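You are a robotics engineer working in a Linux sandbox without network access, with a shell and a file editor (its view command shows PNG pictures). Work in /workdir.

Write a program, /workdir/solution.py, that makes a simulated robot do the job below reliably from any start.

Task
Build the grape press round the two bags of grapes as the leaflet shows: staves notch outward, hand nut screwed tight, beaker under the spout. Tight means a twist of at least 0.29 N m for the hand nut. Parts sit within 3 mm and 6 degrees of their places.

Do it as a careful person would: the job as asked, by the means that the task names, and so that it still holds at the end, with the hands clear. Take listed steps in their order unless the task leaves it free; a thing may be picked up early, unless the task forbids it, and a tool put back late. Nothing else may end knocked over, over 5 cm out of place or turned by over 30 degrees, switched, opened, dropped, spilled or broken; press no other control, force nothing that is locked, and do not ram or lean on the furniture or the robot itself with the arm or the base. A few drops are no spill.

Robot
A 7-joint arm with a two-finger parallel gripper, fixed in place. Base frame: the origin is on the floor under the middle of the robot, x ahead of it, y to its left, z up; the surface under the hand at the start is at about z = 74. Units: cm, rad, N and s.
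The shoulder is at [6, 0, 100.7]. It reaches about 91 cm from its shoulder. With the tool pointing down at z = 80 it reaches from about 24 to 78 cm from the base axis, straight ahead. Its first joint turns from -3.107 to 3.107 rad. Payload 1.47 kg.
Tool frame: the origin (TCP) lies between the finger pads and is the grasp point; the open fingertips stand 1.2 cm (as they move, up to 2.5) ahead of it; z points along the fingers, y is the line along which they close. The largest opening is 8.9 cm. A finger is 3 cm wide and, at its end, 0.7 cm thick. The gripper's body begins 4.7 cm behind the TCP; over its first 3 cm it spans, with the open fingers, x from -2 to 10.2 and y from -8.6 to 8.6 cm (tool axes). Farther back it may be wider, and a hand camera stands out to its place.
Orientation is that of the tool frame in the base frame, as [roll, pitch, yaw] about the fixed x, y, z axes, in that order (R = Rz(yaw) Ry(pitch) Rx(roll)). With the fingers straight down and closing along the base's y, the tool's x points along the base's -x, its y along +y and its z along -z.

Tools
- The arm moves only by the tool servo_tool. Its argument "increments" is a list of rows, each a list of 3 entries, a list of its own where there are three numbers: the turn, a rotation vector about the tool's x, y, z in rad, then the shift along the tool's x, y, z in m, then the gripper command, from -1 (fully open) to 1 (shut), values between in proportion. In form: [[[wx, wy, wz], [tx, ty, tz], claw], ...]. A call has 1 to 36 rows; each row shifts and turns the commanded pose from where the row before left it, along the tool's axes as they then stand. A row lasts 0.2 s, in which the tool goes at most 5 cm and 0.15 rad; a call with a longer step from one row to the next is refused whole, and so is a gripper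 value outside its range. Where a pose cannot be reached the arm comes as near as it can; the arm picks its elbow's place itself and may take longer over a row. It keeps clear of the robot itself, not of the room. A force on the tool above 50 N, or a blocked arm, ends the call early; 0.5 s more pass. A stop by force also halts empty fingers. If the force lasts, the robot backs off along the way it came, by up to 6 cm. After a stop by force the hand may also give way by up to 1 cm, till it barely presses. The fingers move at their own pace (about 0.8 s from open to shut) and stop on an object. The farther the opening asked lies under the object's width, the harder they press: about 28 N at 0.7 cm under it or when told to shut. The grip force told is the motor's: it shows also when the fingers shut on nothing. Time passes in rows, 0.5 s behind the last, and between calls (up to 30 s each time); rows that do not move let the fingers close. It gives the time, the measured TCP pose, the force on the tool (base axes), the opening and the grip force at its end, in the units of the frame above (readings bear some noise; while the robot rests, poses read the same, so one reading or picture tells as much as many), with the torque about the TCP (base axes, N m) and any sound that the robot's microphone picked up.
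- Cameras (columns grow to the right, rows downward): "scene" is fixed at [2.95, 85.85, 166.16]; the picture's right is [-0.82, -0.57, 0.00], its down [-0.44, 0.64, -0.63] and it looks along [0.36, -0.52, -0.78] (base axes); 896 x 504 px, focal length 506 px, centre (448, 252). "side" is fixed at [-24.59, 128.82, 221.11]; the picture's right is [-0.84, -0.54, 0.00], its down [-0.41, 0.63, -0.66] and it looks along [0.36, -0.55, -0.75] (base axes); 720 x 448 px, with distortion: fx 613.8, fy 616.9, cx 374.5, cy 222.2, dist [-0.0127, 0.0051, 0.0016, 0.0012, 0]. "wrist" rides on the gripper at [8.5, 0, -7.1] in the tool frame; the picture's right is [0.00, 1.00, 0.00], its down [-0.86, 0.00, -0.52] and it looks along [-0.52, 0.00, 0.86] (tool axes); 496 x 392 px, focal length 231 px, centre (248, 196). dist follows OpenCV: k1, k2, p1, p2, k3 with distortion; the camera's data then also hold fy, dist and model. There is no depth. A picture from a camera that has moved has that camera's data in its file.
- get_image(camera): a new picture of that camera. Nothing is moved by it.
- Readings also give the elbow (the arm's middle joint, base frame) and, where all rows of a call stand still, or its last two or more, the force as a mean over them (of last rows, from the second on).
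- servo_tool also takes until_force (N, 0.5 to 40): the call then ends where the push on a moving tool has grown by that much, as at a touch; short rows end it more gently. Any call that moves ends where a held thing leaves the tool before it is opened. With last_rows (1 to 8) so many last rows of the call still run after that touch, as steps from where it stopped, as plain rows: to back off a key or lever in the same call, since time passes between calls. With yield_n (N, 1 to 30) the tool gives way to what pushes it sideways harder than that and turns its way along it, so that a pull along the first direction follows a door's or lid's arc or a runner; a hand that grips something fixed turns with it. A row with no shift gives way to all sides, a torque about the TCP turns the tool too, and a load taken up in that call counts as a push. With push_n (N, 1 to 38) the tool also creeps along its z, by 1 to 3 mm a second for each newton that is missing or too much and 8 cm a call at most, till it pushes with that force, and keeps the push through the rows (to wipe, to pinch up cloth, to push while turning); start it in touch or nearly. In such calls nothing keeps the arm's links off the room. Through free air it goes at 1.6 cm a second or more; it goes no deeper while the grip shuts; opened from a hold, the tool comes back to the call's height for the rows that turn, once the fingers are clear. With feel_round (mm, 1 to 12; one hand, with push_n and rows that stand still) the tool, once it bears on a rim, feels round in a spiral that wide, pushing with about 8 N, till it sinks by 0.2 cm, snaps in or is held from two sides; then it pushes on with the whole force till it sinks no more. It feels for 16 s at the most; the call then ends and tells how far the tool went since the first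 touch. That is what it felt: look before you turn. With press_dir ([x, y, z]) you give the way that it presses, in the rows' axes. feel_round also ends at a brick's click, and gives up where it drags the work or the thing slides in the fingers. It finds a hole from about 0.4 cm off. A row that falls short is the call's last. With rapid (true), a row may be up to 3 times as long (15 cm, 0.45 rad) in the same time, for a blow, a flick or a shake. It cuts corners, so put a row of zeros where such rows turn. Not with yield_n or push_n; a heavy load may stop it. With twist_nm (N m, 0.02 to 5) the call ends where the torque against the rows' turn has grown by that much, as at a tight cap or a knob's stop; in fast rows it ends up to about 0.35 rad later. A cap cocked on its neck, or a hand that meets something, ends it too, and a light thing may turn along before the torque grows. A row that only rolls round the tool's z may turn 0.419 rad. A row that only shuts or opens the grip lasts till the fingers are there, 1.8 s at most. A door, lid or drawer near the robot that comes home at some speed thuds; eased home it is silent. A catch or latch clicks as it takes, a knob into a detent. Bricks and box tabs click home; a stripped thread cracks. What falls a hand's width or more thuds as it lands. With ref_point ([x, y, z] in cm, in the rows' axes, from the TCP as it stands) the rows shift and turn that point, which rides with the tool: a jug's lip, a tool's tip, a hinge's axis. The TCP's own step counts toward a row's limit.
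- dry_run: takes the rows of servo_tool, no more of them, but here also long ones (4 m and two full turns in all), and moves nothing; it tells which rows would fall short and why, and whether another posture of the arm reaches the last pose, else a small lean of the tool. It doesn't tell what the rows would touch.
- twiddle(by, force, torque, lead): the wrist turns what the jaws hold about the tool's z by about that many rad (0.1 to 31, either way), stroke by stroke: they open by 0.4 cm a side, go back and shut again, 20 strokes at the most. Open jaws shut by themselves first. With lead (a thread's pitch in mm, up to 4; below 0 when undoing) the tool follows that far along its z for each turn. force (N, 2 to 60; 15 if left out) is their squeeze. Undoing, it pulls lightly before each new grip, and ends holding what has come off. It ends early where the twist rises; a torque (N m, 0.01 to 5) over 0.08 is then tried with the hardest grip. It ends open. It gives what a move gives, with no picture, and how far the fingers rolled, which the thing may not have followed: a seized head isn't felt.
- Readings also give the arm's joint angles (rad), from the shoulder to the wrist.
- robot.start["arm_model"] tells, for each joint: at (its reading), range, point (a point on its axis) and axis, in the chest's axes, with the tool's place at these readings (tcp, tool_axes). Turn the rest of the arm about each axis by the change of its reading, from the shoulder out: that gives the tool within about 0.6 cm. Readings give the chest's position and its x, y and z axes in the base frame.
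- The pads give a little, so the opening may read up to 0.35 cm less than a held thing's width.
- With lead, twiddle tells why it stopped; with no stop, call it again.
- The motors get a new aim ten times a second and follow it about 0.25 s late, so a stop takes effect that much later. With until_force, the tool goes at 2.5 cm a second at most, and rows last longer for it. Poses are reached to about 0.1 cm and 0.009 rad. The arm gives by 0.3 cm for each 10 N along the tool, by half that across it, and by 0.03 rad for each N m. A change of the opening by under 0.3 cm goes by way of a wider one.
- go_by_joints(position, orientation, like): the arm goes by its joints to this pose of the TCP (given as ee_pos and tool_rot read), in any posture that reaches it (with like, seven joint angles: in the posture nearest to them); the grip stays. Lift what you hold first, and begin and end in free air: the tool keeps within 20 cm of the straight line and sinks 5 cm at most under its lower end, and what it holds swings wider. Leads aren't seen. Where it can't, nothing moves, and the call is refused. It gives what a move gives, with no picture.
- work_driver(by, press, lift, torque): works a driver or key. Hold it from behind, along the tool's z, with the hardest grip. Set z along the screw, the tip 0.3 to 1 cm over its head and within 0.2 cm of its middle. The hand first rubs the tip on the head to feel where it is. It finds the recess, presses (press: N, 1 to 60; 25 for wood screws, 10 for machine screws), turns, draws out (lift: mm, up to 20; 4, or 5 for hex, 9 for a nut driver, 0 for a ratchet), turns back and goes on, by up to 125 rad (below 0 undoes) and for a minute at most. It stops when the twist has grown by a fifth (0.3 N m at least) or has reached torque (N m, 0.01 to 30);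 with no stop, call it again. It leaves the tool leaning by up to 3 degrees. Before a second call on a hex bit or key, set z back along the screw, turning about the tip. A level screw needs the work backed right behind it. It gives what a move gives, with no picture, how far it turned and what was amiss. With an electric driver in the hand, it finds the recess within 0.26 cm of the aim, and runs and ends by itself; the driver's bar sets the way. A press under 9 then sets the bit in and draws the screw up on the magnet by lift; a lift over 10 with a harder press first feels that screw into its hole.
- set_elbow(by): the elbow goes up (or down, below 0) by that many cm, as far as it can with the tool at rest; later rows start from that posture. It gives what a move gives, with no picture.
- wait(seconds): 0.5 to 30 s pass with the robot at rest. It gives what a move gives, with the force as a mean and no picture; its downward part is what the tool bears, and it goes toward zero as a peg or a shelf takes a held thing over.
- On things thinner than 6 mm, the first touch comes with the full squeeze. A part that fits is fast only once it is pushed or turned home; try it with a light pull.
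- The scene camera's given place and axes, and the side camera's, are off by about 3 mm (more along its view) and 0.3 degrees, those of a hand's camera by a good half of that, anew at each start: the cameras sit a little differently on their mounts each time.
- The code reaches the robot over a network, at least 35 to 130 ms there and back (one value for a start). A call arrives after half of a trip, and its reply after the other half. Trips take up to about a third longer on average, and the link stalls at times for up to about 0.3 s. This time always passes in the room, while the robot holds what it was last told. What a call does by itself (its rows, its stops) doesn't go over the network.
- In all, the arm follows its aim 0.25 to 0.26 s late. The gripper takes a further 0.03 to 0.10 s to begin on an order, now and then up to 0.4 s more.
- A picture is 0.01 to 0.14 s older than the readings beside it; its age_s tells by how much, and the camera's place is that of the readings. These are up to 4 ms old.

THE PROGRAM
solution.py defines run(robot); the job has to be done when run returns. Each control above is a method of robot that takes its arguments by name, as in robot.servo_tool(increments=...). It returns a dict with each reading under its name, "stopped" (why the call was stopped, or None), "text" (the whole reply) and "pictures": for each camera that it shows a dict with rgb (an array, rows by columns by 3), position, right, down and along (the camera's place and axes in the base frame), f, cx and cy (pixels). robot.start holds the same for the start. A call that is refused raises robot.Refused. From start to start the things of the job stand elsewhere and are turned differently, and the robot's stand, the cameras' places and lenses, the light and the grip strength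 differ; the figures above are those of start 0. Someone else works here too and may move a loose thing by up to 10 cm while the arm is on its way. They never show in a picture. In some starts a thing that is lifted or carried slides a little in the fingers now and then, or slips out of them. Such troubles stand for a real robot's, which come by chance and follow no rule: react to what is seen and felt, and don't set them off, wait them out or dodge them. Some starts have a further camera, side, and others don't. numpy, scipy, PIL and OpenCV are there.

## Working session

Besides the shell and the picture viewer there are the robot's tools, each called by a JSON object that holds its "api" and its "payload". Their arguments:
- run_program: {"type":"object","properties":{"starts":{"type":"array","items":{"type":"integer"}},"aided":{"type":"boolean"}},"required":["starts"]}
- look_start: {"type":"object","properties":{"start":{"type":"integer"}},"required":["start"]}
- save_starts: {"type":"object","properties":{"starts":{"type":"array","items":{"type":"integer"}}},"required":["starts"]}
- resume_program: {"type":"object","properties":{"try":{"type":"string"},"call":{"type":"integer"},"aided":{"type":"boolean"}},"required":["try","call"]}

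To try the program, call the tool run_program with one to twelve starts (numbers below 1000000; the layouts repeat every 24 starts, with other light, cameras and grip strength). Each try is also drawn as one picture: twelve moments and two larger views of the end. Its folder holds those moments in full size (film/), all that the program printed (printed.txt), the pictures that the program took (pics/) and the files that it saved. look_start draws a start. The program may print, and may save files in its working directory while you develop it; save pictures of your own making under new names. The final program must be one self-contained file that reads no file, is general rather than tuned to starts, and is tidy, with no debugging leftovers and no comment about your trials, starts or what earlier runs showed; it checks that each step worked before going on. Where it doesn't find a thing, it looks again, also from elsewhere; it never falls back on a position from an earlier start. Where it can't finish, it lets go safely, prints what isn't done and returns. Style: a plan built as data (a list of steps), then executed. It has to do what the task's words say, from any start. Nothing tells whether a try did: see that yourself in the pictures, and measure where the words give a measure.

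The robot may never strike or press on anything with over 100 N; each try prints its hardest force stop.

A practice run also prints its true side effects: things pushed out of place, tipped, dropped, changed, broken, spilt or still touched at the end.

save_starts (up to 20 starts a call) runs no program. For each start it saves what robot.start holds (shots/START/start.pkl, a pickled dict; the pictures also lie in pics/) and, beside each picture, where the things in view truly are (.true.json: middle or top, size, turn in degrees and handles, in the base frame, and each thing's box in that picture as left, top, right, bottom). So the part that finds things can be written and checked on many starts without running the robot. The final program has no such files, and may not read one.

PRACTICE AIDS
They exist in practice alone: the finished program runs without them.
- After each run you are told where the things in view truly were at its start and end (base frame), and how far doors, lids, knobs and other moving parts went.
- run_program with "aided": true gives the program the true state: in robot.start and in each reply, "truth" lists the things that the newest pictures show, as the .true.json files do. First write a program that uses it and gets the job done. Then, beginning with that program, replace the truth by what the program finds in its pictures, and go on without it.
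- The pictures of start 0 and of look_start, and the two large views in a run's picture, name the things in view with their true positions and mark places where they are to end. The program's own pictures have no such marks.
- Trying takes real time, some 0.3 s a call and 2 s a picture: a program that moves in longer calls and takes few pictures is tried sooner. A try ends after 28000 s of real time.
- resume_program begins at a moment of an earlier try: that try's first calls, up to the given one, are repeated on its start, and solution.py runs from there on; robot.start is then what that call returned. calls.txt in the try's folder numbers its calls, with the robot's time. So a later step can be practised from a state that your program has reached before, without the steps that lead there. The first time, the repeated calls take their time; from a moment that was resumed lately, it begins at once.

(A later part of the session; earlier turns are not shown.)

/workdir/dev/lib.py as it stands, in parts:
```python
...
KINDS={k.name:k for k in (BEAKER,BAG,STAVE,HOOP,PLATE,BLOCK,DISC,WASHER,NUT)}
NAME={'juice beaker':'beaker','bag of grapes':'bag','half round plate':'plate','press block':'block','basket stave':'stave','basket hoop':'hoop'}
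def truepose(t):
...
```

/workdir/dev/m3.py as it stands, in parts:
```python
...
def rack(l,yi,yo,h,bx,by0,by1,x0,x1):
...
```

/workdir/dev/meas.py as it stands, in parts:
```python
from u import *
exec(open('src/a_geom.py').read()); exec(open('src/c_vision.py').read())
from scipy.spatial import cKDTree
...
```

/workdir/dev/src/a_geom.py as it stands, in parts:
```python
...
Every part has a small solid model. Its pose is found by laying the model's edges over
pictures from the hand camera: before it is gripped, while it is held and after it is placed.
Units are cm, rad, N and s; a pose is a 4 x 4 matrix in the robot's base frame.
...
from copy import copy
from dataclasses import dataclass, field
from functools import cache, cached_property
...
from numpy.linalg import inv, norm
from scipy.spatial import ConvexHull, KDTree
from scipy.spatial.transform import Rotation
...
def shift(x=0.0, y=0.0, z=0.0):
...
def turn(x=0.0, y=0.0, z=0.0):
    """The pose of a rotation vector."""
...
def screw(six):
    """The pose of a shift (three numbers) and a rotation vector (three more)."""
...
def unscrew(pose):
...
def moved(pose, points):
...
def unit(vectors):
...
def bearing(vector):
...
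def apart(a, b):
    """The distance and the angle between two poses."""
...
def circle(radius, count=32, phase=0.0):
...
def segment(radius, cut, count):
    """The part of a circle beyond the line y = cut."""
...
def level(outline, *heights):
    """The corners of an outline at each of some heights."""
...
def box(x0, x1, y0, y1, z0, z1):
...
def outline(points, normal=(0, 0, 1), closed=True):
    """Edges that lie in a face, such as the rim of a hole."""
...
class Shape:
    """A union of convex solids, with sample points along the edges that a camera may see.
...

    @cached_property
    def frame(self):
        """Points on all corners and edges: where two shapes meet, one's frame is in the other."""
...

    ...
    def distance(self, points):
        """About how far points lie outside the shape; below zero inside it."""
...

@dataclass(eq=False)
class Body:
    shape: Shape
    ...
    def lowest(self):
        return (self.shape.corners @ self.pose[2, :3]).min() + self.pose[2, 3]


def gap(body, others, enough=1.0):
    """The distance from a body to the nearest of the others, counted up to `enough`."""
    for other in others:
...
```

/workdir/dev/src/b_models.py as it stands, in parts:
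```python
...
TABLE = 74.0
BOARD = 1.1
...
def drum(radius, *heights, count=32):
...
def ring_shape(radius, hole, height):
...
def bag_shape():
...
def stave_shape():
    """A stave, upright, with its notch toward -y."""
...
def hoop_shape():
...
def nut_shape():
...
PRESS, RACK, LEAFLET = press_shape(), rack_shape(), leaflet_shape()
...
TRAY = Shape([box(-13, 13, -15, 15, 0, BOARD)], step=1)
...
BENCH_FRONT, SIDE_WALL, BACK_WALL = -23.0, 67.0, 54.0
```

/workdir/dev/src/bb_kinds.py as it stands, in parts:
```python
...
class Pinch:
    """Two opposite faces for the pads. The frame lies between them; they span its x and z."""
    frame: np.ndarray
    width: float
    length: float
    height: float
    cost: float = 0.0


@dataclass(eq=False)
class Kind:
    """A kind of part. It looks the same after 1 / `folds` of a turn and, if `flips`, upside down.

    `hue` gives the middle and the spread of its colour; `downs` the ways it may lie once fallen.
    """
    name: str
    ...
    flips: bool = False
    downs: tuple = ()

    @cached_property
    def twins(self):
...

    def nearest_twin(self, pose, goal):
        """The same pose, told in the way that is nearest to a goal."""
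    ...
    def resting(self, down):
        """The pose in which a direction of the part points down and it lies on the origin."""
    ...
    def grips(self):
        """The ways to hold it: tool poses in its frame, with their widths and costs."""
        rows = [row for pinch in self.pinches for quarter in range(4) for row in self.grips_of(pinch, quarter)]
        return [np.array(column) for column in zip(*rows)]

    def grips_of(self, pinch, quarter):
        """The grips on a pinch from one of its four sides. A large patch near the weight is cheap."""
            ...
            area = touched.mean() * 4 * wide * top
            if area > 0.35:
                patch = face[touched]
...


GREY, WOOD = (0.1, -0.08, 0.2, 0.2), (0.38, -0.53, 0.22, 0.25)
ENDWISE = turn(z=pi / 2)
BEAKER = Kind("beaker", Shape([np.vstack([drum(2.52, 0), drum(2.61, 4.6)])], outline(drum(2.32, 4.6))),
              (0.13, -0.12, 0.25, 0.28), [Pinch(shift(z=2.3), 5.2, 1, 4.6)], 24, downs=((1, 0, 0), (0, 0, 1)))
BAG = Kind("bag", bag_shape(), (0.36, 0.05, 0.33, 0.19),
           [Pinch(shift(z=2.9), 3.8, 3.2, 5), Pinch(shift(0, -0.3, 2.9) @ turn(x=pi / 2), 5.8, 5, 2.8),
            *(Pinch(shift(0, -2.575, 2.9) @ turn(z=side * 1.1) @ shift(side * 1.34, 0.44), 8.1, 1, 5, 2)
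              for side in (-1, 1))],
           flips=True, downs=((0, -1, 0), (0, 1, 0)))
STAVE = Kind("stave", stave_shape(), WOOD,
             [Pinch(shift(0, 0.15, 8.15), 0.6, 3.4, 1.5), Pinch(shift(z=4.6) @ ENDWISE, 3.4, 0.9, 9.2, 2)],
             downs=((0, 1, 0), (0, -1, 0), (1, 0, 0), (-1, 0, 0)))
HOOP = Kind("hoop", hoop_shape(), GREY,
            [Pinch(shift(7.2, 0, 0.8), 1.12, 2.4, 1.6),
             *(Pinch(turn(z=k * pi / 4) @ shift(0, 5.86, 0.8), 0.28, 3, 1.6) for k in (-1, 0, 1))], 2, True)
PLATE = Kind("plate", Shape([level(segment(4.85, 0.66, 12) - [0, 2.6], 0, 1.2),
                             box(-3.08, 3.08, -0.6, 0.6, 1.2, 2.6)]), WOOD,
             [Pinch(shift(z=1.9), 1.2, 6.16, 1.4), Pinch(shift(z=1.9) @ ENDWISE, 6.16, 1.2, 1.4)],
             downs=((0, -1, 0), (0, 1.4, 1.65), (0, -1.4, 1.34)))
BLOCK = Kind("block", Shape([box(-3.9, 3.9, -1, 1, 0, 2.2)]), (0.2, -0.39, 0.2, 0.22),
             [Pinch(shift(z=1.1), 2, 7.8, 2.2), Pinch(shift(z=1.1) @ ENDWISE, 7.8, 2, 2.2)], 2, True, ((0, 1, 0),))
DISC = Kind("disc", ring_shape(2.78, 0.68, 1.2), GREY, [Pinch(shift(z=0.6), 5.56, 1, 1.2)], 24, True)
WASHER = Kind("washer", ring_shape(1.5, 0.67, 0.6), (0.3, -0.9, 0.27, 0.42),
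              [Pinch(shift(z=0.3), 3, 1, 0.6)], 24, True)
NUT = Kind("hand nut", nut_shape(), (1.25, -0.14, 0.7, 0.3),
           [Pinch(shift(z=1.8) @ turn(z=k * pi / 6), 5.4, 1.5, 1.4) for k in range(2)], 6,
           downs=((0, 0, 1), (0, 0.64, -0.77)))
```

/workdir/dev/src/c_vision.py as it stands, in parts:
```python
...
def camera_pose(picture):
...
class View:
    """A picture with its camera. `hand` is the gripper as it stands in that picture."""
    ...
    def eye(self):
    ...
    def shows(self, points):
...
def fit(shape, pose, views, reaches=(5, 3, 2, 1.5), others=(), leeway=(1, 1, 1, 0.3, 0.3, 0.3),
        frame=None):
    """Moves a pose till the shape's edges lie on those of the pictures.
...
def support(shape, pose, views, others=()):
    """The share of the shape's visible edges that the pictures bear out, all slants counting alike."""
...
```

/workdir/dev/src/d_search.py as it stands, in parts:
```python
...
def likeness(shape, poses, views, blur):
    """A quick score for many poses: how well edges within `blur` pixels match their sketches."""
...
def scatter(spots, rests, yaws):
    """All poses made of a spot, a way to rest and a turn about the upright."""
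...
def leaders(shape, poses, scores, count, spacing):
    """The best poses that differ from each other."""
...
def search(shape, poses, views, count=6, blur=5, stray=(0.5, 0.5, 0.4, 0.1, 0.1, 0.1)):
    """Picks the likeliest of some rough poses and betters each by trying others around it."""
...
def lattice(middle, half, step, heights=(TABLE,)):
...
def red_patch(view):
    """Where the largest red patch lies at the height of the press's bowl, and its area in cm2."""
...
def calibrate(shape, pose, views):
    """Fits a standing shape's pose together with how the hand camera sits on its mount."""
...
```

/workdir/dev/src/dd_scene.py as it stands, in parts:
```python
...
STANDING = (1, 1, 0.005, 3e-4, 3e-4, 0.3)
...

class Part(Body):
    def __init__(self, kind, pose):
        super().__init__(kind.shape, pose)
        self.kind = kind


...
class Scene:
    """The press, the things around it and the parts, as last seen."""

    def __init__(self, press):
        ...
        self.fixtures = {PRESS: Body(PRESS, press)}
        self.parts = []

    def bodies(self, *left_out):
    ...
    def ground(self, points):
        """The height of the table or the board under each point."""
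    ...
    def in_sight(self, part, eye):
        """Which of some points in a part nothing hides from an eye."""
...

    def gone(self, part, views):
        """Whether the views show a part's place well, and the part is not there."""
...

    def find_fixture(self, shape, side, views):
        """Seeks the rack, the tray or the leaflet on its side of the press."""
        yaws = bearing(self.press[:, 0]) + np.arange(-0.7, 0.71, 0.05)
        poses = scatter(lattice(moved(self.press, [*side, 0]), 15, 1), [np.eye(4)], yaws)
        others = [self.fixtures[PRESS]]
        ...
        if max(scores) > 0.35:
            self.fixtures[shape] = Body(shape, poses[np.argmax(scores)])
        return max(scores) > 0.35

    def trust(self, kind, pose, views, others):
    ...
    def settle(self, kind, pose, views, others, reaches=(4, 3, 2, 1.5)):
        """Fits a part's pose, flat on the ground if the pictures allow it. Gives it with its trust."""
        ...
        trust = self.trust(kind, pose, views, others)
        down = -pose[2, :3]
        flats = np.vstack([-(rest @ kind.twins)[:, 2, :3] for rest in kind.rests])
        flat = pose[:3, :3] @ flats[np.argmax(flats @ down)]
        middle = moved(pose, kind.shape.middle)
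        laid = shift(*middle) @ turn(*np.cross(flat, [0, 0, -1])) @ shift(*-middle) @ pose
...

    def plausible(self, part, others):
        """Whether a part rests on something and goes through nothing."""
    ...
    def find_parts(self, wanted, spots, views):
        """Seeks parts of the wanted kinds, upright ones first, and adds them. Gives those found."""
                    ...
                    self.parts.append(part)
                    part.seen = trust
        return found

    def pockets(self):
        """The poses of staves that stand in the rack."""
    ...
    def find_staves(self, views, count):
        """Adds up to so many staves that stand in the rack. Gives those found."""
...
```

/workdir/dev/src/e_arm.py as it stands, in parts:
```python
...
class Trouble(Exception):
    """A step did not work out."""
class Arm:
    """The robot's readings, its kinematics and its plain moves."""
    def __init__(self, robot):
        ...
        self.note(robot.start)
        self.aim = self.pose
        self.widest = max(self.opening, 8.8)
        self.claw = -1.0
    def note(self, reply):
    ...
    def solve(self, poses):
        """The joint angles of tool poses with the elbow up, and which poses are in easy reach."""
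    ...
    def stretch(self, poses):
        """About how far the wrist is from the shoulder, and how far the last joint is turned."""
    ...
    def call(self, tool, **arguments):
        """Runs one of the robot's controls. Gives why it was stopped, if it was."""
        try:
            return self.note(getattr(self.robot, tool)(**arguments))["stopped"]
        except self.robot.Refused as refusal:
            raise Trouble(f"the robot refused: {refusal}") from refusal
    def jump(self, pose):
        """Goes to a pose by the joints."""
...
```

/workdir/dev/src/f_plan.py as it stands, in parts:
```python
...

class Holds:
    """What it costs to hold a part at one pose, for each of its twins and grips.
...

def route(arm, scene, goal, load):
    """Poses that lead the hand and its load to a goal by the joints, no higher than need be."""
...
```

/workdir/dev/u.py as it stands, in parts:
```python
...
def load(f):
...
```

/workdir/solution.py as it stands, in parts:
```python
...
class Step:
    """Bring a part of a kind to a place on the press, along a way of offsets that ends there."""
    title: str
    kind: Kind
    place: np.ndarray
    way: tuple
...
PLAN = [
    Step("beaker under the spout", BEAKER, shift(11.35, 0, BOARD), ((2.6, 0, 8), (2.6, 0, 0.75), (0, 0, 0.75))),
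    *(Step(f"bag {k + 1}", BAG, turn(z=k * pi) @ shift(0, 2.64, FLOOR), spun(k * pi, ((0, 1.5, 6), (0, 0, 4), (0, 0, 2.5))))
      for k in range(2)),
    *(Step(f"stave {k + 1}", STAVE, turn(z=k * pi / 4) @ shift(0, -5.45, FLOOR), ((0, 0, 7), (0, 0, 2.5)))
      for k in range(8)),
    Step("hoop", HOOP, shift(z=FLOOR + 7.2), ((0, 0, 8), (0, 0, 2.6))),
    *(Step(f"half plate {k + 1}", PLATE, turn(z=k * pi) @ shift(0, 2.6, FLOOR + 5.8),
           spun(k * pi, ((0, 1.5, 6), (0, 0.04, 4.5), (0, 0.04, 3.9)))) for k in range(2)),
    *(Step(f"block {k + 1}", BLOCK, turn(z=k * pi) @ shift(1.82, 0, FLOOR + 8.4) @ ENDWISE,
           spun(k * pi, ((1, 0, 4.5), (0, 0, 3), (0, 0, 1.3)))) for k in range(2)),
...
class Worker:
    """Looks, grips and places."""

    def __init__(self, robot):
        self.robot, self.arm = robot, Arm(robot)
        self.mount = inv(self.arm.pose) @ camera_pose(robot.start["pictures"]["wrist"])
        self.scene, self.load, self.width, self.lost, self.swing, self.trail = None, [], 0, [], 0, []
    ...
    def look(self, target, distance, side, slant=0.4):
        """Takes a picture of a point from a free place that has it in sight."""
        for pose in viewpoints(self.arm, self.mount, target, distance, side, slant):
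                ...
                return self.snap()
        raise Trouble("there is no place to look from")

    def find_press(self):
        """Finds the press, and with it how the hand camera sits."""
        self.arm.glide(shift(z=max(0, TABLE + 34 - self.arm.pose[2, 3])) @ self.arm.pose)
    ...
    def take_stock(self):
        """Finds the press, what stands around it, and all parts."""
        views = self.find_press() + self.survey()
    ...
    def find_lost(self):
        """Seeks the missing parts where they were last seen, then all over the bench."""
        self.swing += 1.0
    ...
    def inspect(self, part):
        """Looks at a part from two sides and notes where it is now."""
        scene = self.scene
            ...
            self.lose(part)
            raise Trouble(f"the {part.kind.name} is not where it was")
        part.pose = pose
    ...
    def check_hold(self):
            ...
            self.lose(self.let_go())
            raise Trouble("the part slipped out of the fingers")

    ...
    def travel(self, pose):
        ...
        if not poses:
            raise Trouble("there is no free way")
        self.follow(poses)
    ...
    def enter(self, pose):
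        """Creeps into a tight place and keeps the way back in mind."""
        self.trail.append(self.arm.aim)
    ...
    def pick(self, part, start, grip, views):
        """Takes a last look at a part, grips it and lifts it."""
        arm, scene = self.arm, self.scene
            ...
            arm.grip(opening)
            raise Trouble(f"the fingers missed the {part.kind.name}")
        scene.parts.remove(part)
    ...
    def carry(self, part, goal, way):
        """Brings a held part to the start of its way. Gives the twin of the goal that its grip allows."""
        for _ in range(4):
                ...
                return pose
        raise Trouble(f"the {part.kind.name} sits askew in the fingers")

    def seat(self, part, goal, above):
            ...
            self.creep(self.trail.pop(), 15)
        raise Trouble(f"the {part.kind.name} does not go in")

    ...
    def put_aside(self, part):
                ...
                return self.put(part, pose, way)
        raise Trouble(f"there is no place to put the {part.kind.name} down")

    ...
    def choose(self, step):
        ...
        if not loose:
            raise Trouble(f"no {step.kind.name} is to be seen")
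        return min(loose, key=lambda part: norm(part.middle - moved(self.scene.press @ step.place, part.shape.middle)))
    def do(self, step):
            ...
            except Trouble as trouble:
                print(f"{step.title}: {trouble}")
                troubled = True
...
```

```bash
cd /workdir/dev && cp -r src src_old1 && python - <<'E'
p='src/a_geom.py'; s=open(p).read()
s=s.replace("from dataclasses import dataclass, field","from dataclasses import dataclass")
s=s.replace("from scipy.spatial import ConvexHull","from scipy.sparse.csgraph import dijkstra\nfrom scipy.spatial import ConvexHull")
s=s.replace('''        return (self.shape.corners @ self.pose[2, :3]).min() + self.pose[2, 3]
''','''        return (self.shape.corners @ self.pose[2, :3]).min() + self.pose[2, 3]

    def shifted(self, offset):
        return Body(self.shape, shift(*offset) @ self.pose)
''')
open(p,'w').write(s)

p='src/bb_kinds.py'; s=open(p).read()
s=s.replace('''    `hue` gives the middle and the spread of its colour; `downs` the ways it may lie once fallen.
''','''    `hue` gives the middle and the spread of its colour, `downs` the ways it may lie once fallen
    and `alike` the turns after which it looks nearly the same.
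''')
s=s.replace('''    downs: tuple = ()
''','''    downs: tuple = ()
    alike: tuple = ()
''')
s=s.replace('''    @cached_property
    def grips(self):''','''    def nearest_down(self, pose):
        """The direction of the part that would point down if it came to rest from a pose."""
        downs = np.vstack([-(rest @ self.twins)[:, 2, :3] for rest in self.rests])
        return downs[np.argmin(downs @ pose[2, :3])]

    def lookalikes(self, pose):
        middle = shift(*self.shape.middle)
        return [pose @ middle @ turn(*spin) @ inv(middle) for spin in self.alike]

    @cached_property
    def grips(self):''')
s=s.replace('''        rows = [row for pinch in self.pinches for quarter in range(4) for row in self.grips_of(pinch, quarter)]
        return [np.array(column) for column in zip(*rows)]''','''        rows = [row for pinch in self.pinches for quarter in pinch.sides for row in self.grips_of(pinch, quarter)]
        return [np.array(column) for column in zip(*rows)]''')
s=s.replace('''    """Two opposite faces for the pads. The frame lies between them; they span its x and z."""''','''    """Two opposite faces for the pads. The frame lies between them; they span its x and z.

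    The fingers may come from its `sides`, counted in quarter turns from its z to its x.
    """''')
s=s.replace('''    cost: float = 0.0
''','''    cost: float = 0.0
    sides: tuple = (0, 1, 2, 3)
''')
s=s.replace("if area > 0.35:","if area > min(0.35, 1.2 * wide * top):")
s=s[:s.index("GREY, WOOD =")]+'''GREY, WOOD = (0.1, -0.08, 0.2, 0.2), (0.38, -0.53, 0.22, 0.25)
ENDWISE, FLATWISE = turn(z=pi / 2), turn(x=pi / 2)
BEAKER = Kind("beaker", Shape([np.vstack([drum(2.52, 0), drum(2.61, 4.6)])], outline(drum(2.32, 4.6))),
              (0.13, -0.12, 0.25, 0.28),
              [Pinch(shift(z=2.3), 5.2, 1, 4.6, sides=(0, 1, 2)), Pinch(shift(z=2.3) @ FLATWISE, 4.6, 3, 5, 4, (0,))],
              24, downs=((1, 0, 0), (0, 0, 1)), alike=((pi, 0, 0),))
BAG = Kind("bag", bag_shape(), (0.36, 0.05, 0.33, 0.19),
           [Pinch(shift(z=2.9), 3.8, 3.2, 5, sides=(0, 1)),
            Pinch(shift(0, -0.3, 2.9) @ FLATWISE, 5.8, 5, 2.8, sides=(0, 1, 2)),
            Pinch(shift(0, -2.575, 2.9) @ turn(z=1.1) @ shift(1.34, 0.44), 8.1, 1, 5, 2)],
           flips=True, downs=((0, -1, 0), (0, 1, 0)))
STAVE = Kind("stave", stave_shape(), WOOD,
             [Pinch(shift(0, 0.15, 8.15), 0.6, 3.4, 1.5, sides=(0, 1, 3)),
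              Pinch(shift(z=4.6) @ ENDWISE, 3.4, 0.9, 9.2, 2), Pinch(shift(z=3.6), 0.9, 3.4, 7.2, 3, (1, 2, 3))],
             downs=((0, 1, 0), (0, -1, 0), (1, 0, 0), (-1, 0, 0)), alike=tuple(pi * np.eye(3)))
HOOP = Kind("hoop", hoop_shape(), GREY,
            [Pinch(shift(7.2, 0, 0.8), 1.12, 2.4, 1.6, sides=(0, 1)),
             *(Pinch(turn(z=k * pi / 4) @ shift(0, 5.86, 0.8), 0.28, 3, 1.6, sides=(0,)) for k in (-1, 0, 1)),
             *(Pinch(turn(z=k * pi / 4) @ shift(0, -5, 0.8) @ FLATWISE, 1.6, 1, 2, 5, (0,)) for k in (-1, 0, 1)),
             Pinch(shift(7.2, 0, 0.8) @ FLATWISE, 1.6, 2.4, 1.12, 4, (1,))], 2, True)
PLATE = Kind("half plate", Shape([level(segment(4.85, 0.66, 12) - [0, 2.6], 0, 1.2),
                                  box(-3.08, 3.08, -0.6, 0.6, 1.2, 2.6)]), WOOD,
             [Pinch(shift(z=1.9), 1.2, 6.16, 1.4, sides=(0, 1, 3)),
              Pinch(shift(z=1.9) @ ENDWISE, 6.16, 1.2, 1.4, sides=(0, 1, 3)),
              Pinch(shift(0, 0.155, 0.6), 4.19, 3, 1.2, 1.5), Pinch(shift(z=1.3) @ FLATWISE, 2.6, 6.16, 1.2, 3)],
             downs=((0, -1, 0), (0, 1.4, 1.65), (0, -1.4, 1.34), (0, 0, 1)))
BLOCK = Kind("block", Shape([box(-3.9, 3.9, -1, 1, 0, 2.2)]), (0.2, -0.39, 0.2, 0.22),
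             [Pinch(shift(z=1.1), 2, 7.8, 2.2, sides=(0, 1)), Pinch(shift(z=1.1) @ ENDWISE, 7.8, 2, 2.2, sides=(0, 1)),
              Pinch(shift(z=1.1) @ FLATWISE, 2.2, 7.8, 2, sides=(0, 1))],
             2, True, ((0, 1, 0), (1, 0, 0)), ((pi / 2, 0, 0),))
DISC = Kind("disc", ring_shape(2.78, 0.68, 1.2), GREY,
            [Pinch(shift(z=0.6), 5.56, 1, 1.2, sides=(0, 1)), Pinch(shift(z=0.6) @ FLATWISE, 1.2, 1, 5.5, 3, (0,))],
            24, True, ((1, 0, 0),))
WASHER = Kind("washer", ring_shape(1.5, 0.67, 0.6), (0.3, -0.9, 0.27, 0.42),
              [Pinch(shift(z=0.3), 3, 1, 0.6, sides=(0, 1)), Pinch(shift(z=0.3) @ FLATWISE, 0.6, 1, 3, 3, (0,))],
              24, True)
NUT = Kind("hand nut", nut_shape(), (1.25, -0.14, 0.7, 0.3),
           [*(Pinch(shift(z=1.8) @ turn(z=k * pi / 12), 5.4, 1.5, 1.4, sides=(0, 1, 2)) for k in range(4)),
            Pinch(shift(z=1.3) @ FLATWISE, 2.6, 1, 2.6, 3, (0,))],
           6, downs=((0, 0, 1), (0, 0.6, -0.8), (0.6, 0, -0.8), (1, 0, 0), (0, 1, 0)), alike=((pi, 0, 0),))
'''
open(p,'w').write(s)

p='src/dd_scene.py'; s=open(p).read()
s=s.replace('''        self.kind = kind
''','''        self.kind, self.doubted, self.tight = kind, False, False
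''')
s=s.replace('''    """The press, the things around it and the parts, as last seen."""''','''    """The press, the things around it and the parts, as last seen, and where the hand had no luck."""''')
s=s.replace('''        self.parts = []
''','''        self.parts, self.shunned = [], []
''')
old=s[s.index("    def gone(self"):s.index("    def find_fixture")]
s=s.replace(old,'''    def stirred(self, part, views):
        """Whether the views show a part's place well, and the part seems to have moved."""
        others = self.bodies(part)
        views = [view for view in views
                 if norm(view.eye - part.middle) < 40 and view.shows(self.in_sight(part, view.eye)).sum() > 20]
        if not views:
            return False
        trust = self.trust(part.kind, part.pose, views, others)
        if trust > 0.45:
            return False
        pose, better = self.settle(part.kind, part.pose, views, others)
        return better < 0.22 or (better > 1.5 * trust and np.dot(apart(pose, part.pose), [1, 2]) > 0.3)

''')
s=s.replace('''    def find_fixture(self, shape, side, views):''','''    def find_fixture(self, shape, side, views, reach=15):''')
s=s.replace("[*side, 0]), 15, 1)","[*side, 0]), reach, 1)")
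s=s.replace('''            self.fixtures[shape] = Body(shape, poses[np.argmax(scores)])
        return max(scores) > 0.35
''','''            self.fixtures[shape] = Body(shape, poses[np.argmax(scores)])
''')
s=s.replace('''        down = -pose[2, :3]
        flats = np.vstack([-(rest @ kind.twins)[:, 2, :3] for rest in kind.rests])
        flat = pose[:3, :3] @ flats[np.argmax(flats @ down)]
''','''        flat = pose[:3, :3] @ kind.nearest_down(pose)
''')
s=s.replace('''    def plausible(self''','''    def examine(self, part, views):
        """Fits a part's pose anew, and makes sure that it is not just a lookalike. Gives its trust."""
        kind, others = part.kind, self.bodies(part)
        pose, trust = self.settle(kind, part.pose, views, others, (6, 4, 3, 2, 1.5))
        rivals = [self.settle(kind, rival, views, others) for rival in kind.lookalikes(pose)]
        part.pose, trust = max([(pose, 1.08 * trust), *rivals], key=lambda pair: pair[1])
        return trust

    def plausible(self''')
s=s.replace("                    part.seen = trust\n","")
open(p,'w').write(s)

p='src/f_plan.py'; s=open(p).read()
head=s[:s.index("class Holds:")]; tail=s[s.index("def route("):]
s=head+'''def escape(scene, part, fixed):
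    """The way to lift a part: straight up or, from under something fixed, first aside."""
    least = min(gap(part, fixed), 0) - 0.15

    def free(way, margin):
        above = [np.add(way[0], (0, 0, z)) for z in range(0, 14, 2)]
        return (all(gap(part.shifted(offset), fixed) > least for offset in waypoints(way, 0.7))
                and all(gap(part.shifted(offset), fixed) > margin for offset in above))

    outward = bearing(part.middle - scene.press[:3, 3])
    asides = [circle(reach, 1, outward + swing)[0] for reach in (2, 4, 6, 9) for swing in (0, 0.8, -0.8, 1.6, -1.6, pi)]
    ways = (((*aside, 4), (*aside, 0.3)) for aside in asides)
    return LIFT if free(LIFT, least) else next((way for way in ways if free(way, 0.8)), LIFT)


class Holds:
    """What it costs to hold a part at one pose, for each of its twins and grips.

    The hand has to be free along the `way`. To pick the part up it also comes in along its fingers.
    A part that is `held` at some width has one grip only, and that may be a closer fit.
    """

    def __init__(self, arm, scene, part, pose, way, picking=True, held=None):
        self.arm, self.scene, self.picking, self.margin = arm, scene, picking, -0.08 if held else 0.1
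        self.body, self.others, self.way = Body(part.shape, pose), scene.bodies(part), np.array(way, float)
        self.offsets = np.unique(np.vstack([waypoints(way), waypoints(way_out(way))])[:, ::-1], axis=0)[:, ::-1]
        self.grips, self.widths, self.grip_cost = part.kind.grips
        self.touchy = self.others if held else [self.body, *self.others]
        if held:
            self.grips, self.widths, self.grip_cost = inv(part.pose)[None], np.array([held]), np.zeros(1)
        self.poses = pose @ part.kind.twins
        tools = self.poses[:, None] @ self.grips
        reach, roll = arm.stretch(tools)
        lean = np.arccos(np.clip(-tools[..., 2, 2], -1, 1))
        self.cost = (0.5 * lean + lean ** 2 + 2 * np.abs(tools[..., 2, 1]) + 0.03 * roll ** 2
                     + 0.15 * np.maximum(reach - 60, 0) + 2 * np.maximum(roll - 2.6, 0))
        for tool in scene.shunned:
            self.cost += 1.5 * np.exp(-np.sum(((tools - tool) * [2, 2, 2, 0.5]) ** 2, axis=(2, 3)))
        self.cost[(reach > 65) | (lean > 1.35)] = np.inf
        for width in set(self.widths):
            some = np.isfinite(self.cost) & (self.widths == width)
            heights = tools[some][:, 2, :3] @ arm.hand(opening=width).shape.corners.T
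            floor = min(self.body.lowest, TABLE + BOARD)
            self.cost[some] += np.where(heights.min(axis=1) + tools[some][:, 2, 3] > floor + self.margin - 0.1, 0, np.inf)
        self.least = self.cost.min(axis=0)
        self.openings = np.zeros(self.cost.shape)

    def clearance(self, tool, opening, stations):
        """The least room that the hand has at some stations. Less is needed below than beside it."""
        if self.scene.clearance(self.arm.hand(tool, opening), self.touchy, 0.1) < self.margin - 0.05:
            return -1
        least = 0.3
        for station in stations:
            if least > self.margin:
                least = self.scene.clearance(self.arm.hand(shift(z=0.2) @ station, opening), self.others, least)
        return least

    def check(self, grip):
        """Looks closely at a grip's cheapest twin and corrects its cost. Tells if that was done before."""
        at = self.cost[:, grip].argmin(), grip
        if self.openings[at]:
            return True
        tool, width = self.poses[at[0]] @ self.grips[grip], self.widths[grip]
        along = [shift(*offset) @ tool for offset in self.offsets]
        inward = [tool @ shift(z=-back) for back in (0, 1.5, 3, 4.5)] if self.picking else []
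        self.openings[at] = width + 0.3
        least = self.clearance(tool, width + 0.3, along + [shift(z=z) @ along[-1] for z in (2.5, 5)])
        if least > self.margin and self.picking:
            for spare in (1.6, 1.0, 0.6):
                self.openings[at] = min(width + spare, self.arm.widest)
                room = self.clearance(tool, self.openings[at], inward + [shift(z=z) @ inward[-1] for z in (2.5, 5)])
                if room > 0.15:
                    break
                self.cost[at] += 0.3
            least = min(least, room)
        if least > self.margin and self.in_reach([tool, along[-1], *inward[-1:]]):
            self.cost[at] += 4 * (0.3 - least) - 0.1
        else:
            self.cost[at] = np.inf
        self.least[grip] = self.cost[:, grip].min()
        return False

    def in_reach(self, tools):
        joints, easy = self.arm.solve(tools)
        return easy.all() and all(self.scene.clearance(ball, self.others) > 0.9 for ball in self.arm.links(joints[0]))

    def hold(self, grip):
        """The tool pose, the part's pose and the fingers' opening for a checked grip."""
        twin = self.cost[:, grip].argmin()
        return self.poses[twin] @ self.grips[grip], self.poses[twin], self.openings[twin, grip]


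def shared_grip(start, end):
    """The number of the cheapest grip that serves at both poses, if there is one."""
    while True:
        costs = start.grip_cost + start.least + end.least
        grip = costs.argmin()
        if np.isinf(costs[grip]):
            return None
        if end.check(grip) and start.check(grip):
            return grip


def free_spots(arm, scene, part, near):
    """Some roomy, level places near a point where a part may be put down."""
    spots, others = scene.spots(2), scene.bodies(part)
    x, y, _ = moved(inv(scene.press), spots).T
    radius = norm(part.shape.corners - part.shape.middle, axis=1).max()
    room = np.min([y - BENCH_FRONT - 3, SIDE_WALL - 10 - x, x + 42, np.hypot(x - 13, y) - 5], axis=0)
    for body in others:
        points = moved(body.pose, body.shape.frame)
        points = points[isinstance(body, Part) | (points[:, 2] > TABLE + BOARD + 0.3), :2]
        if len(points):
            room = np.minimum(room, KDTree(points).query(spots[:, :2])[0])
        room[body.shape.distance(moved(inv(body.pose), spots + [0, 0, 1.5])) < 0] = 0
    even = np.all([scene.ground(spots + [*aside, 0]) == spots[:, 2] for aside in circle(radius + 1.5, 12)], axis=0)
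    costs = (0.04 * norm(spots - near, axis=1) + 0.5 * np.maximum(radius + 7 - room, 0)
             + 0.3 * np.maximum(np.abs(norm((spots - arm.shoulder)[:, :2], axis=1) - 48) - 10, 0))
    order = np.argsort(costs)
    spots, chosen = spots[order[(even & (room > radius + 1))[order]]], []
    while len(spots) and len(chosen) < 3:
        chosen.append(spots[0])
        spots = spots[norm(spots - spots[0], axis=1) > 8]
    return chosen


def parking(arm, scene, part, near, rests):
    """Poses near a point in which a part may be put down, each with its way. Staves may go into the rack."""
    if part.kind is STAVE:
        for pocket in sorted(scene.pockets(), key=lambda pose: norm(pose[:3, 3] - near)):
            if gap(Body(part.shape, pocket), [other for other in scene.parts if other is not part]) > 0.5:
                for side in (0, pi):
                    yield pocket @ turn(z=side), ((0, 0, 5), (0, 0, 2.7))
    for rest, spot, yaw in product(rests, free_spots(arm, scene, part, near), np.arange(8) * pi / 4):
        if yaw < 2 * pi / part.kind.folds or abs(rest[2, 2]) < 0.999:
            yield shift(*spot) @ turn(z=yaw) @ rest, ((0, 0, 5), (0, 0, 3))


def tumbles(kind, pose):
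    """Ways to set a part down so that it falls the rest of the way, from nearly at rest to as it is."""
    return [kind.resting(share * kind.nearest_down(pose) - pose[2, :3]) for share in (2.5, 1, 0.4, 0)]


def stopover(arm, scene, part, start, end):
    """The first of the places where a part must be gripped anew on its way, and the grip that takes it there."""
    stops = [start, end] + [Holds(arm, scene, part, *place)
                            for place in parking(arm, scene, part, part.middle, part.kind.rests)]
    links, checked, changed = np.zeros((len(stops), len(stops))), {}, range(len(stops))
    while True:
        least = np.array([stop.least for stop in stops])
        for k in changed:
            links[k] = links[:, k] = 5 + (start.grip_cost + least[k] + least).min(axis=1)
        costs, onward = dijkstra(links, indices=1, return_predecessors=True)
        if np.isinf(costs[0]):
            return None
        changed = [0]
        while changed[-1] != 1:
            changed.append(onward[changed[-1]])
        legs = [leg for leg in zip(changed, changed[1:]) if leg not in checked]
        if not legs:
            return stops[changed[1]], shared_grip(start, stops[changed[1]])
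        for a, b in legs:
            checked[a, b] = shared_grip(stops[a], stops[b])


def elsewhere(arm, scene, part, start, held=None):
    """The first free place to which some grip takes a part, and that grip."""
    pose = arm.pose @ part.pose if held else part.pose
    for place in parking(arm, scene, part, pose[:3, 3], part.kind.rests + tumbles(part.kind, pose)):
        there = Holds(arm, scene, part, *place, False, held)
        grip = shared_grip(start or there, there)
        if grip is not None:
            return there, grip
    return None


'''+tail
open(p,'w').write(s)
E
cat > src/g_job.py <<'E'


# ---------------------------------------------------------------- the plan

@dataclass
class Step:
    """Bring a part of a kind to a place on the press, along a way of offsets that ends there.

    With a `twist` it is then screwed down till it takes that torque.
    """
    title: str
    kind: Kind
    place: np.ndarray
    way: tuple
    twist: float = 0.0
    part: Part = None
    attempts: int = 0


def spun(angle, way):
    return tuple(moved(turn(z=angle), way))


FLOOR = 7.2
PLAN = [
    Step("beaker under the spout", BEAKER, shift(11.35, 0, BOARD), ((2.6, 0, 8), (2.6, 0, 0.75), (0, 0, 0.75))),
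    *(Step(f"bag {k + 1}", BAG, turn(z=k * pi) @ shift(0, 2.67, FLOOR),
           spun(k * pi, ((0, 1.5, 6), (0, 0, 4), (0, 0, 2.5)))) for k in range(2)),
    *(Step(f"stave {k + 1}", STAVE, turn(z=k * pi / 4) @ shift(0, -5.45, FLOOR),
           ((0, 0, 7), (0, 0, 2.5))) for k in range(8)),
    Step("hoop", HOOP, shift(z=FLOOR + 7.2), ((0, 0, 8), (0, 0, 2.6))),
    *(Step(f"half plate {k + 1}", PLATE, turn(z=k * pi) @ shift(0, 2.65, FLOOR + 5.8),
           spun(k * pi, ((0, 1.5, 6), (0, 0, 4.5), (0, 0, 3.9)))) for k in range(2)),
    *(Step(f"block {k + 1}", BLOCK, turn(z=k * pi) @ shift(1.82, 0, FLOOR + 8.4) @ ENDWISE,
           spun(k * pi, ((1, 0, 4.5), (0, 0, 3), (0, 0, 1.3)))) for k in range(2)),
    Step("disc", DISC, shift(z=FLOOR + 10.6), ((0, 0, 5.5), (0, 0, 3.7))),
    Step("washer", WASHER, shift(z=FLOOR + 11.8), ((0, 0, 4.3), (0, 0, 2.5))),
    Step("hand nut", NUT, shift(z=FLOOR + 12.3), ((0, 0, 3.8), (0, 0, 2.75)), twist=0.42),
]

# ---------------------------------------------------------------- carrying the plan out

PITCH_MM = 1.75
SLIDES = np.array([shift(z=z) @ turn(y=a) for z, a in product(np.arange(0, 2.7, 0.1), np.arange(-0.81, 0.82, 0.03))])
ASIDE = [(0, 0), (0, 0), (0.08, 0), (-0.08, 0), (0, 0.08), (0, -0.08), (0.18, 0), (-0.18, 0), (0.1, 0.12),
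         (-0.1, -0.12), (0.32, 0), (-0.32, 0)]
FIXTURES = {RACK: (-28, -11), TRAY: (32, -3), LEAFLET: (0, 22)}
SURVEY = [(-32, -3, -0.8), (-32, -3, 0.8), (10, 0, 1.6), (38, 0, 2.3), (38, 0, -2.3), (10, 0, -1.6)]


class Worker:
    """Looks, grips and places.

    `load` holds the part in the fingers, with its pose in the tool frame; `trail` the poses that
    lead the hand out of a tight place; `lost` the kinds and last places of the missing parts.
    """

    def __init__(self, robot, plan):
        self.robot, self.arm, self.plan = robot, Arm(robot), plan
        self.mount = inv(self.arm.pose) @ camera_pose(robot.start["pictures"]["wrist"])
        self.scene, self.load, self.width, self.trail = None, [], 0, []
        self.lost, self.searched, self.swing = [], True, 0

    # ---- looking

    def snap(self):
        picture = self.robot.get_image(camera="wrist")["pictures"]["wrist"]
        return View(picture, self.arm.pose @ self.mount, self.arm.hand())

    def look(self, target, distance, side, slant=0.4):
        """Takes a picture of a point from a free place that has it in sight."""
        for pose in viewpoints(self.arm, self.mount, target, distance, side, slant)[:150]:
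            hand = self.arm.hand(pose)
            if self.scene is None:
                poses = [pose] if hand.lowest > TABLE + 24 else None
            elif hand.lowest > CRUISE and self.scene.clearance(hand, self.scene.bodies(), 3) > 2.5:
                poses = route(self.arm, self.scene, pose, self.load)
            else:
                poses = None
            if poses:
                self.follow(poses)
                return self.snap()
        if distance < 40:
            return self.look(target, distance + 10, side, slant / 2)
        raise Trouble("there is no place to look from")

    def sight_press(self):
        """A picture of the press's bowl, sought where the fixed camera sees red and then all around."""
        self.arm.glide(shift(z=max(0, TABLE + 34 - self.arm.pose[2, 3])) @ self.arm.pose)
        picture = self.robot.start["pictures"]["scene"]
        place, area = red_patch(View(picture, camera_pose(picture)))
        around = [np.r_[circle(55, 1, side)[0], TABLE + 12] for side in (0, 0.6, -0.6, 1.2, -1.2)]
        for target in [place] * (area > 0) + around:
            view = self.look(target, 32, bearing(target - self.arm.shoulder) + 1.6)
            place, area = red_patch(view)
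            if area > 60 and norm(place - target) > 10:
                view = self.look(place, 32, bearing(place - self.arm.shoulder) + 1.6)
            if area > 60:
                return view
        raise Trouble("the press is not to be seen")

    def find_press(self):
        """Finds the press, and with it how the hand camera sits."""
        view = self.sight_press()
        place = red_patch(view)[0]
        side = bearing(place - self.arm.shoulder)
        poses = scatter(lattice(place, 3, 0.75), [np.eye(4)], np.arange(48) * pi / 24)
        views = [view] + [self.look(place + [0, 0, 1.5], 27, side + a) for a in (2.6, 0.6, -0.8, -2.4)]
        poses = [fit(PRESS, pose, views, leeway=STANDING)
                 for pose in search(PRESS, poses, views, 8, stray=(0.3, 0.3, 0, 0, 0, 0.05))]
        pose = max((pose @ turn(z=k * pi / 4) for pose in poses for k in range(8)),
                   key=lambda pose: support(PRESS, pose, views))
        pose = calibrate(PRESS, pose, views)
        if support(PRESS, pose, views) < 0.4:
            raise Trouble("the press does not show clearly")
        self.mount = inv(view.hand.pose) @ view.pose
        self.scene = Scene(pose)
        self.scene.find_fixture(LEAFLET, FIXTURES[LEAFLET], views)
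        return views

    def survey(self):
        """Pictures of the whole bench, each time from other sides."""
        press, side = self.scene.press, bearing(self.scene.press[:, 0]) + self.swing
        self.swing += 1.0
        return [self.look(moved(press, [x, y, 1]), 37, side + swing) for x, y, swing in SURVEY]

    def take_stock(self):
        """Finds the press, what stands around it, and all parts."""
        views = self.find_press()
        for reach in (15, 22, 30):
            views += self.survey()
            for shape, side in FIXTURES.items():
                self.scene.find_fixture(shape, side, views, reach)
            if all(shape in self.scene.fixtures for shape in FIXTURES):
                self.lost = [(step.kind, None) for step in self.plan]
                self.spot_lost(self.scene.spots(), views)
                self.searched = False
                return
        self.scene = None
        raise Trouble("the rack, the tray or the leaflet is not to be seen")

    def spot_lost(self, spots, views):
        """Seeks the missing parts in some pictures."""
        wanted = [kind for kind, _ in self.lost]
        found = self.scene.find_staves(views, wanted.count(STAVE))
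        for _ in found:
            wanted.remove(STAVE)
        for part in found + self.scene.find_parts(wanted, spots, views):
            del self.lost[[kind for kind, _ in self.lost].index(part.kind)]

    def find_lost(self):
        """Seeks the missing parts where they were last seen, then all over the bench."""
        spots = self.scene.spots()
        for place in [place for _, place in self.lost if place is not None]:
            side = bearing(place - self.arm.shoulder) + self.swing
            place = np.r_[place[:2], TABLE + 3]
            views = [self.look(place, 29, side + k * 2.1) for k in range(3)]
            self.spot_lost(spots[norm(spots - place, axis=1) < 22], views)
            self.review(views)
        if self.lost:
            self.spot_lost(spots, self.survey())
        if self.lost:
            middle = moved(self.scene.press, [0, 0, 8])
            views = [self.look(middle, 26, self.swing + k * pi / 3, 0.9 - 0.5 * (k % 2)) for k in range(6)]
            self.spot_lost(spots[norm(spots - middle, axis=1) < 22], views)
        self.searched = True

    def lose(self, part, place):
        self.scene.parts.remove(part)
        self.lost.append((part.kind, place))
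        self.searched = False

    def review(self, views):
        """Marks the parts that seem to have moved."""
        for part in self.scene.parts:
            part.doubted |= self.scene.stirred(part, views)

    def inspect(self, part):
        """Looks at a part from two sides and notes where it is now."""
        scene = self.scene
        sides = bearing(part.middle - self.arm.shoulder) + np.arange(12) * pi / 6
        for slant in (0.5, 1.0):
            eyes = part.middle + 21 * np.c_[circle(np.sin(slant), 12, sides[0]), np.full(12, np.cos(slant))]
            merit = np.array([len(scene.in_sight(part, eye)) for eye in eyes]) - 2 * np.cos(2 * (sides - sides[0]))
            if np.sort(merit)[-3] > 12 or part.lowest > TABLE + FLOOR - 1:
                break
        pairs = merit + merit[:, None] - 30 * np.maximum(np.cos(sides - sides[:, None]), -0.3)
        views = [self.look(part.middle, 21, sides[k], slant) for k in divmod(pairs.argmax(), 12)]
        if scene.examine(part, views) < 0.32:
            self.lose(part, part.middle)
            raise Trouble(f"the {part.kind.name} is not where it was")
        self.review(views)
        part.doubted = False
        return views

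    # ---- moving

    def expect(self, stopped):
        """Raises trouble if the load is gone or a move was stopped."""
        if self.load and self.arm.opening < max(self.width - 1, 0.3 * self.width):
            place = (self.arm.before + self.arm.pose)[:3, 3] / 2
            self.lose(self.let_go(), place)
            raise Trouble("the part slipped out of the fingers")
        if stopped:
            raise Trouble(stopped.split(";")[0])

    def follow(self, poses):
        for pose in poses:
            self.expect(self.arm.jump(pose))

    def travel(self, pose):
        poses = route(self.arm, self.scene, pose, self.load)
        if not poses:
            raise Trouble("there is no free way")
        self.follow(poses)

    def creep(self, pose, force=6):
        self.expect(self.arm.glide(pose, 0.5, until_force=force))

    def enter(self, pose):
        """Creeps into a tight place and keeps the way back in mind."""
        self.trail.append(self.arm.aim)
        self.creep(pose)

    def withdraw(self):
        while self.trail:
            self.creep(self.trail[-1], 14)
            self.trail.pop()

    def recover(self):
        """Gets the hand clear and empty. A part that catches on the way out is left where it is."""
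        try:
            self.withdraw()
        except Trouble:
            if self.load:
                self.let_go()
            elif self.trail:
                self.trail.pop()
            raise
        if self.load:
            part = self.load[0]
            self.see_held(part)
            aside = elsewhere(self.arm, self.scene, part, None, self.width)
            if not aside:
                raise Trouble(f"there is no place to put the {part.kind.name} down")
            self.put(part, aside[0], wary=False)

    # ---- handling

    def pick(self, part, start, grip, views):
        """Takes a last look at a part, grips it and lifts it."""
        arm, scene = self.arm, self.scene
        tool, pose, opening = start.hold(grip)
        in_part, self.width = inv(pose) @ tool, start.widths[grip]
        scene.shunned.append(tool)
        arm.grip(opening)
        self.travel(tool @ shift(z=-4.5))
        view, others = self.snap(), scene.bodies(part)
        pose, _ = scene.settle(part.kind, pose, views + [view], others, (2, 1.5))
        if len(scene.in_sight(part, view.eye)) > 12 and scene.trust(part.kind, pose, [view], others) < 0.17:
            raise Trouble(f"the {part.kind.name} has moved")
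        part.doubted = True
        self.enter(pose @ in_part)
        arm.grip(0)
        if not max(self.width - 0.5, 0.1) < arm.opening < self.width + 0.35:
            arm.grip(opening)
            raise Trouble(f"the fingers missed the {part.kind.name}")
        if part.kind is NUT and norm((part.middle - scene.press[:3, 3])[:2]) < 0.5:
            self.loosen(opening)
        scene.parts.remove(part)
        off = unscrew(shift(z=-1.5) @ inv(arm.pose) @ arm.aim @ shift(z=1.5))
        part.pose = shift(z=1.5) @ screw(off * [1, 0, 1, 0, 1, 0]) @ shift(z=-1.5) @ inv(in_part)
        self.load, part.gripped, part.tight = [part], part.pose, False
        self.trail = [shift(*offset) @ arm.aim for offset in start.way]
        self.withdraw()
        scene.shunned.pop()
        self.see_held(part)

    def see_held(self, part):
        """Notes how a part sits in the fingers, where it may have slid or turned. Gives how sure that is."""
        view, others, tool = self.snap(), self.scene.bodies(), self.arm.pose
        pads = tool @ shift(z=1.5) @ turn(y=np.arctan2(-tool[2, 0], -tool[2, 2]))
        known = [tool @ part.pose, tool @ part.gripped]
        poses = np.vstack([pads @ SLIDES @ inv(pads) @ pose for pose in known])
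        poses = [*known, *leaders(part.shape, poses, likeness(part.shape, poses, [view], 3), 8, 0.5)]
        poses = [fit(part.shape, pose, [view], (5, 3, 2, 1.5), others, (0.02, 0.02, 0.1, 0.01, 0.03, 0.01), pads)
                 for pose in poses]
        scores = np.array([support(part.shape, pose, [view], others) for pose in poses])
        changes = np.array([min(np.dot(apart(pose, old), [1, 5]) for old in known) for pose in poses])
        best = np.argmax(scores * np.maximum(1 - 0.5 * changes, 0.7))
        part.pose = inv(tool) @ poses[best]
        return scores[best]

    def carry(self, part, end, wary):
        """Brings a held part to the start of its way. Gives the twin of the goal that its grip allows."""
        for _ in range(4):
            holds = Holds(self.arm, self.scene, part, end.body.pose, end.way, False, self.width)
            if shared_grip(holds, holds) is None:
                break
            tool, pose, _ = holds.hold(0)
            self.travel(shift(*end.way[0]) @ tool)
            sure = self.see_held(part) > 0.3
            if np.dot(apart(tool @ part.pose, pose), [1, 5]) < 0.3 if sure else not wary:
                return pose
        raise Trouble(f"the {part.kind.name} sits askew in the fingers")

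    def seat(self, part, goal, height):
        """Lowers a held part from a height till it bears. While it catches at the rim, it tries a little aside."""
        arm = self.arm
        across = unit(arm.pose[:3, 1] * [1, 1, 0])
        for x, y in ASIDE:
            self.see_held(part)
            tool = shift(*(x * np.cross(across, [0, 0, 1]) + y * across)) @ goal @ inv(part.pose)
            if apart(tool, arm.aim)[1] > 0.2:
                break
            self.creep(shift(z=height - 0.1) @ tool, 10)
            self.trail.append(arm.aim)
            arm.glide(shift(z=-0.8) @ tool, 0.15, until_force=12 if part.kind is STAVE else 8)
            self.expect(None)
            if moved(arm.pose @ part.pose - goal, part.shape.middle)[2] < max(0.3, height - 1.5):
                return
            self.creep(self.trail.pop(), 15)
        raise Trouble(f"the {part.kind.name} does not go in")

    def tighten(self, twist):
        """Screws the nut between the fingers down. Tells if it took the twist."""
        for _ in range(5):
            stopped = self.arm.call("twiddle", by=20, lead=PITCH_MM, torque=twist)
            self.arm.aim = self.arm.pose
            if stopped:
                return "torque asked" in stopped
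        return False

    def loosen(self, opening):
        """Screws the nut between the fingers off the spindle."""
        for _ in range(4):
            self.arm.call("twiddle", by=-20, lead=-PITCH_MM, force=40, torque=0.8)
            self.arm.aim = self.arm.pose
            if self.arm.opening < self.width + 0.2:
                return
        self.arm.grip(opening)
        raise Trouble("the hand nut does not come off")

    def put(self, part, end, twist=0.0, wary=True):
        """Sets a held part down along a way, lets go and comes out again."""
        goal = self.carry(part, end, wary)
        self.scene.shunned.append(goal @ inv(part.pose))
        for offset in end.way[1:]:
            self.enter(shift(*offset) @ goal @ inv(part.pose))
        self.seat(part, goal, end.way[-1, 2])
        self.scene.shunned.pop()
        part.tight = twist > 0 and self.tighten(twist)
        self.let_go()
        self.trail = [shift(*offset) @ self.arm.aim for offset in way_out(end.way)]
        self.withdraw()

    def let_go(self):
        part = self.load.pop()
        part.pose, part.doubted = self.arm.pose @ part.pose, True
        self.scene.parts.append(part)
        self.arm.grip(max(self.width + 0.3, self.arm.opening))
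        return part

    # ---- steps

    def goal(self, step):
        return Body(step.kind.shape, self.scene.press @ step.place)

    def in_place(self, step):
        """Whether a step's part was last seen at its place."""
        if not self.scene or step.part not in self.scene.parts or (step.twist and not step.part.tight):
            return False
        goal = self.goal(step)
        pose = step.kind.nearest_twin(step.part.pose, goal.pose)
        return norm(step.part.middle - goal.middle) < 0.27 and apart(pose, goal.pose)[1] < 0.09

    def done(self, step):
        return self.in_place(step) and not step.part.doubted

    def loose_parts(self):
        placed = [step.part for step in self.plan if self.in_place(step)]
        return [part for part in self.scene.parts if part not in placed]

    def way(self, step):
        return np.array(step.way) @ self.scene.press[:3, :3].T

    def holds(self, part):
        """The grips on a part where it is. From near a place of its kind it leaves by that place's way."""
        ways = [self.way(step) for step in self.plan
                if step.kind is part.kind and norm((part.middle - self.goal(step).middle) * [1, 1, 0.3]) < 1]
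        way = ways[0] if ways else escape(self.scene, part, self.scene.bodies(part, *self.loose_parts()))
        return Holds(self.arm, self.scene, part, part.pose, way)

    def clear_away(self, parts):
        """Moves the first of some parts that can be gripped to a free place."""
        for part in parts:
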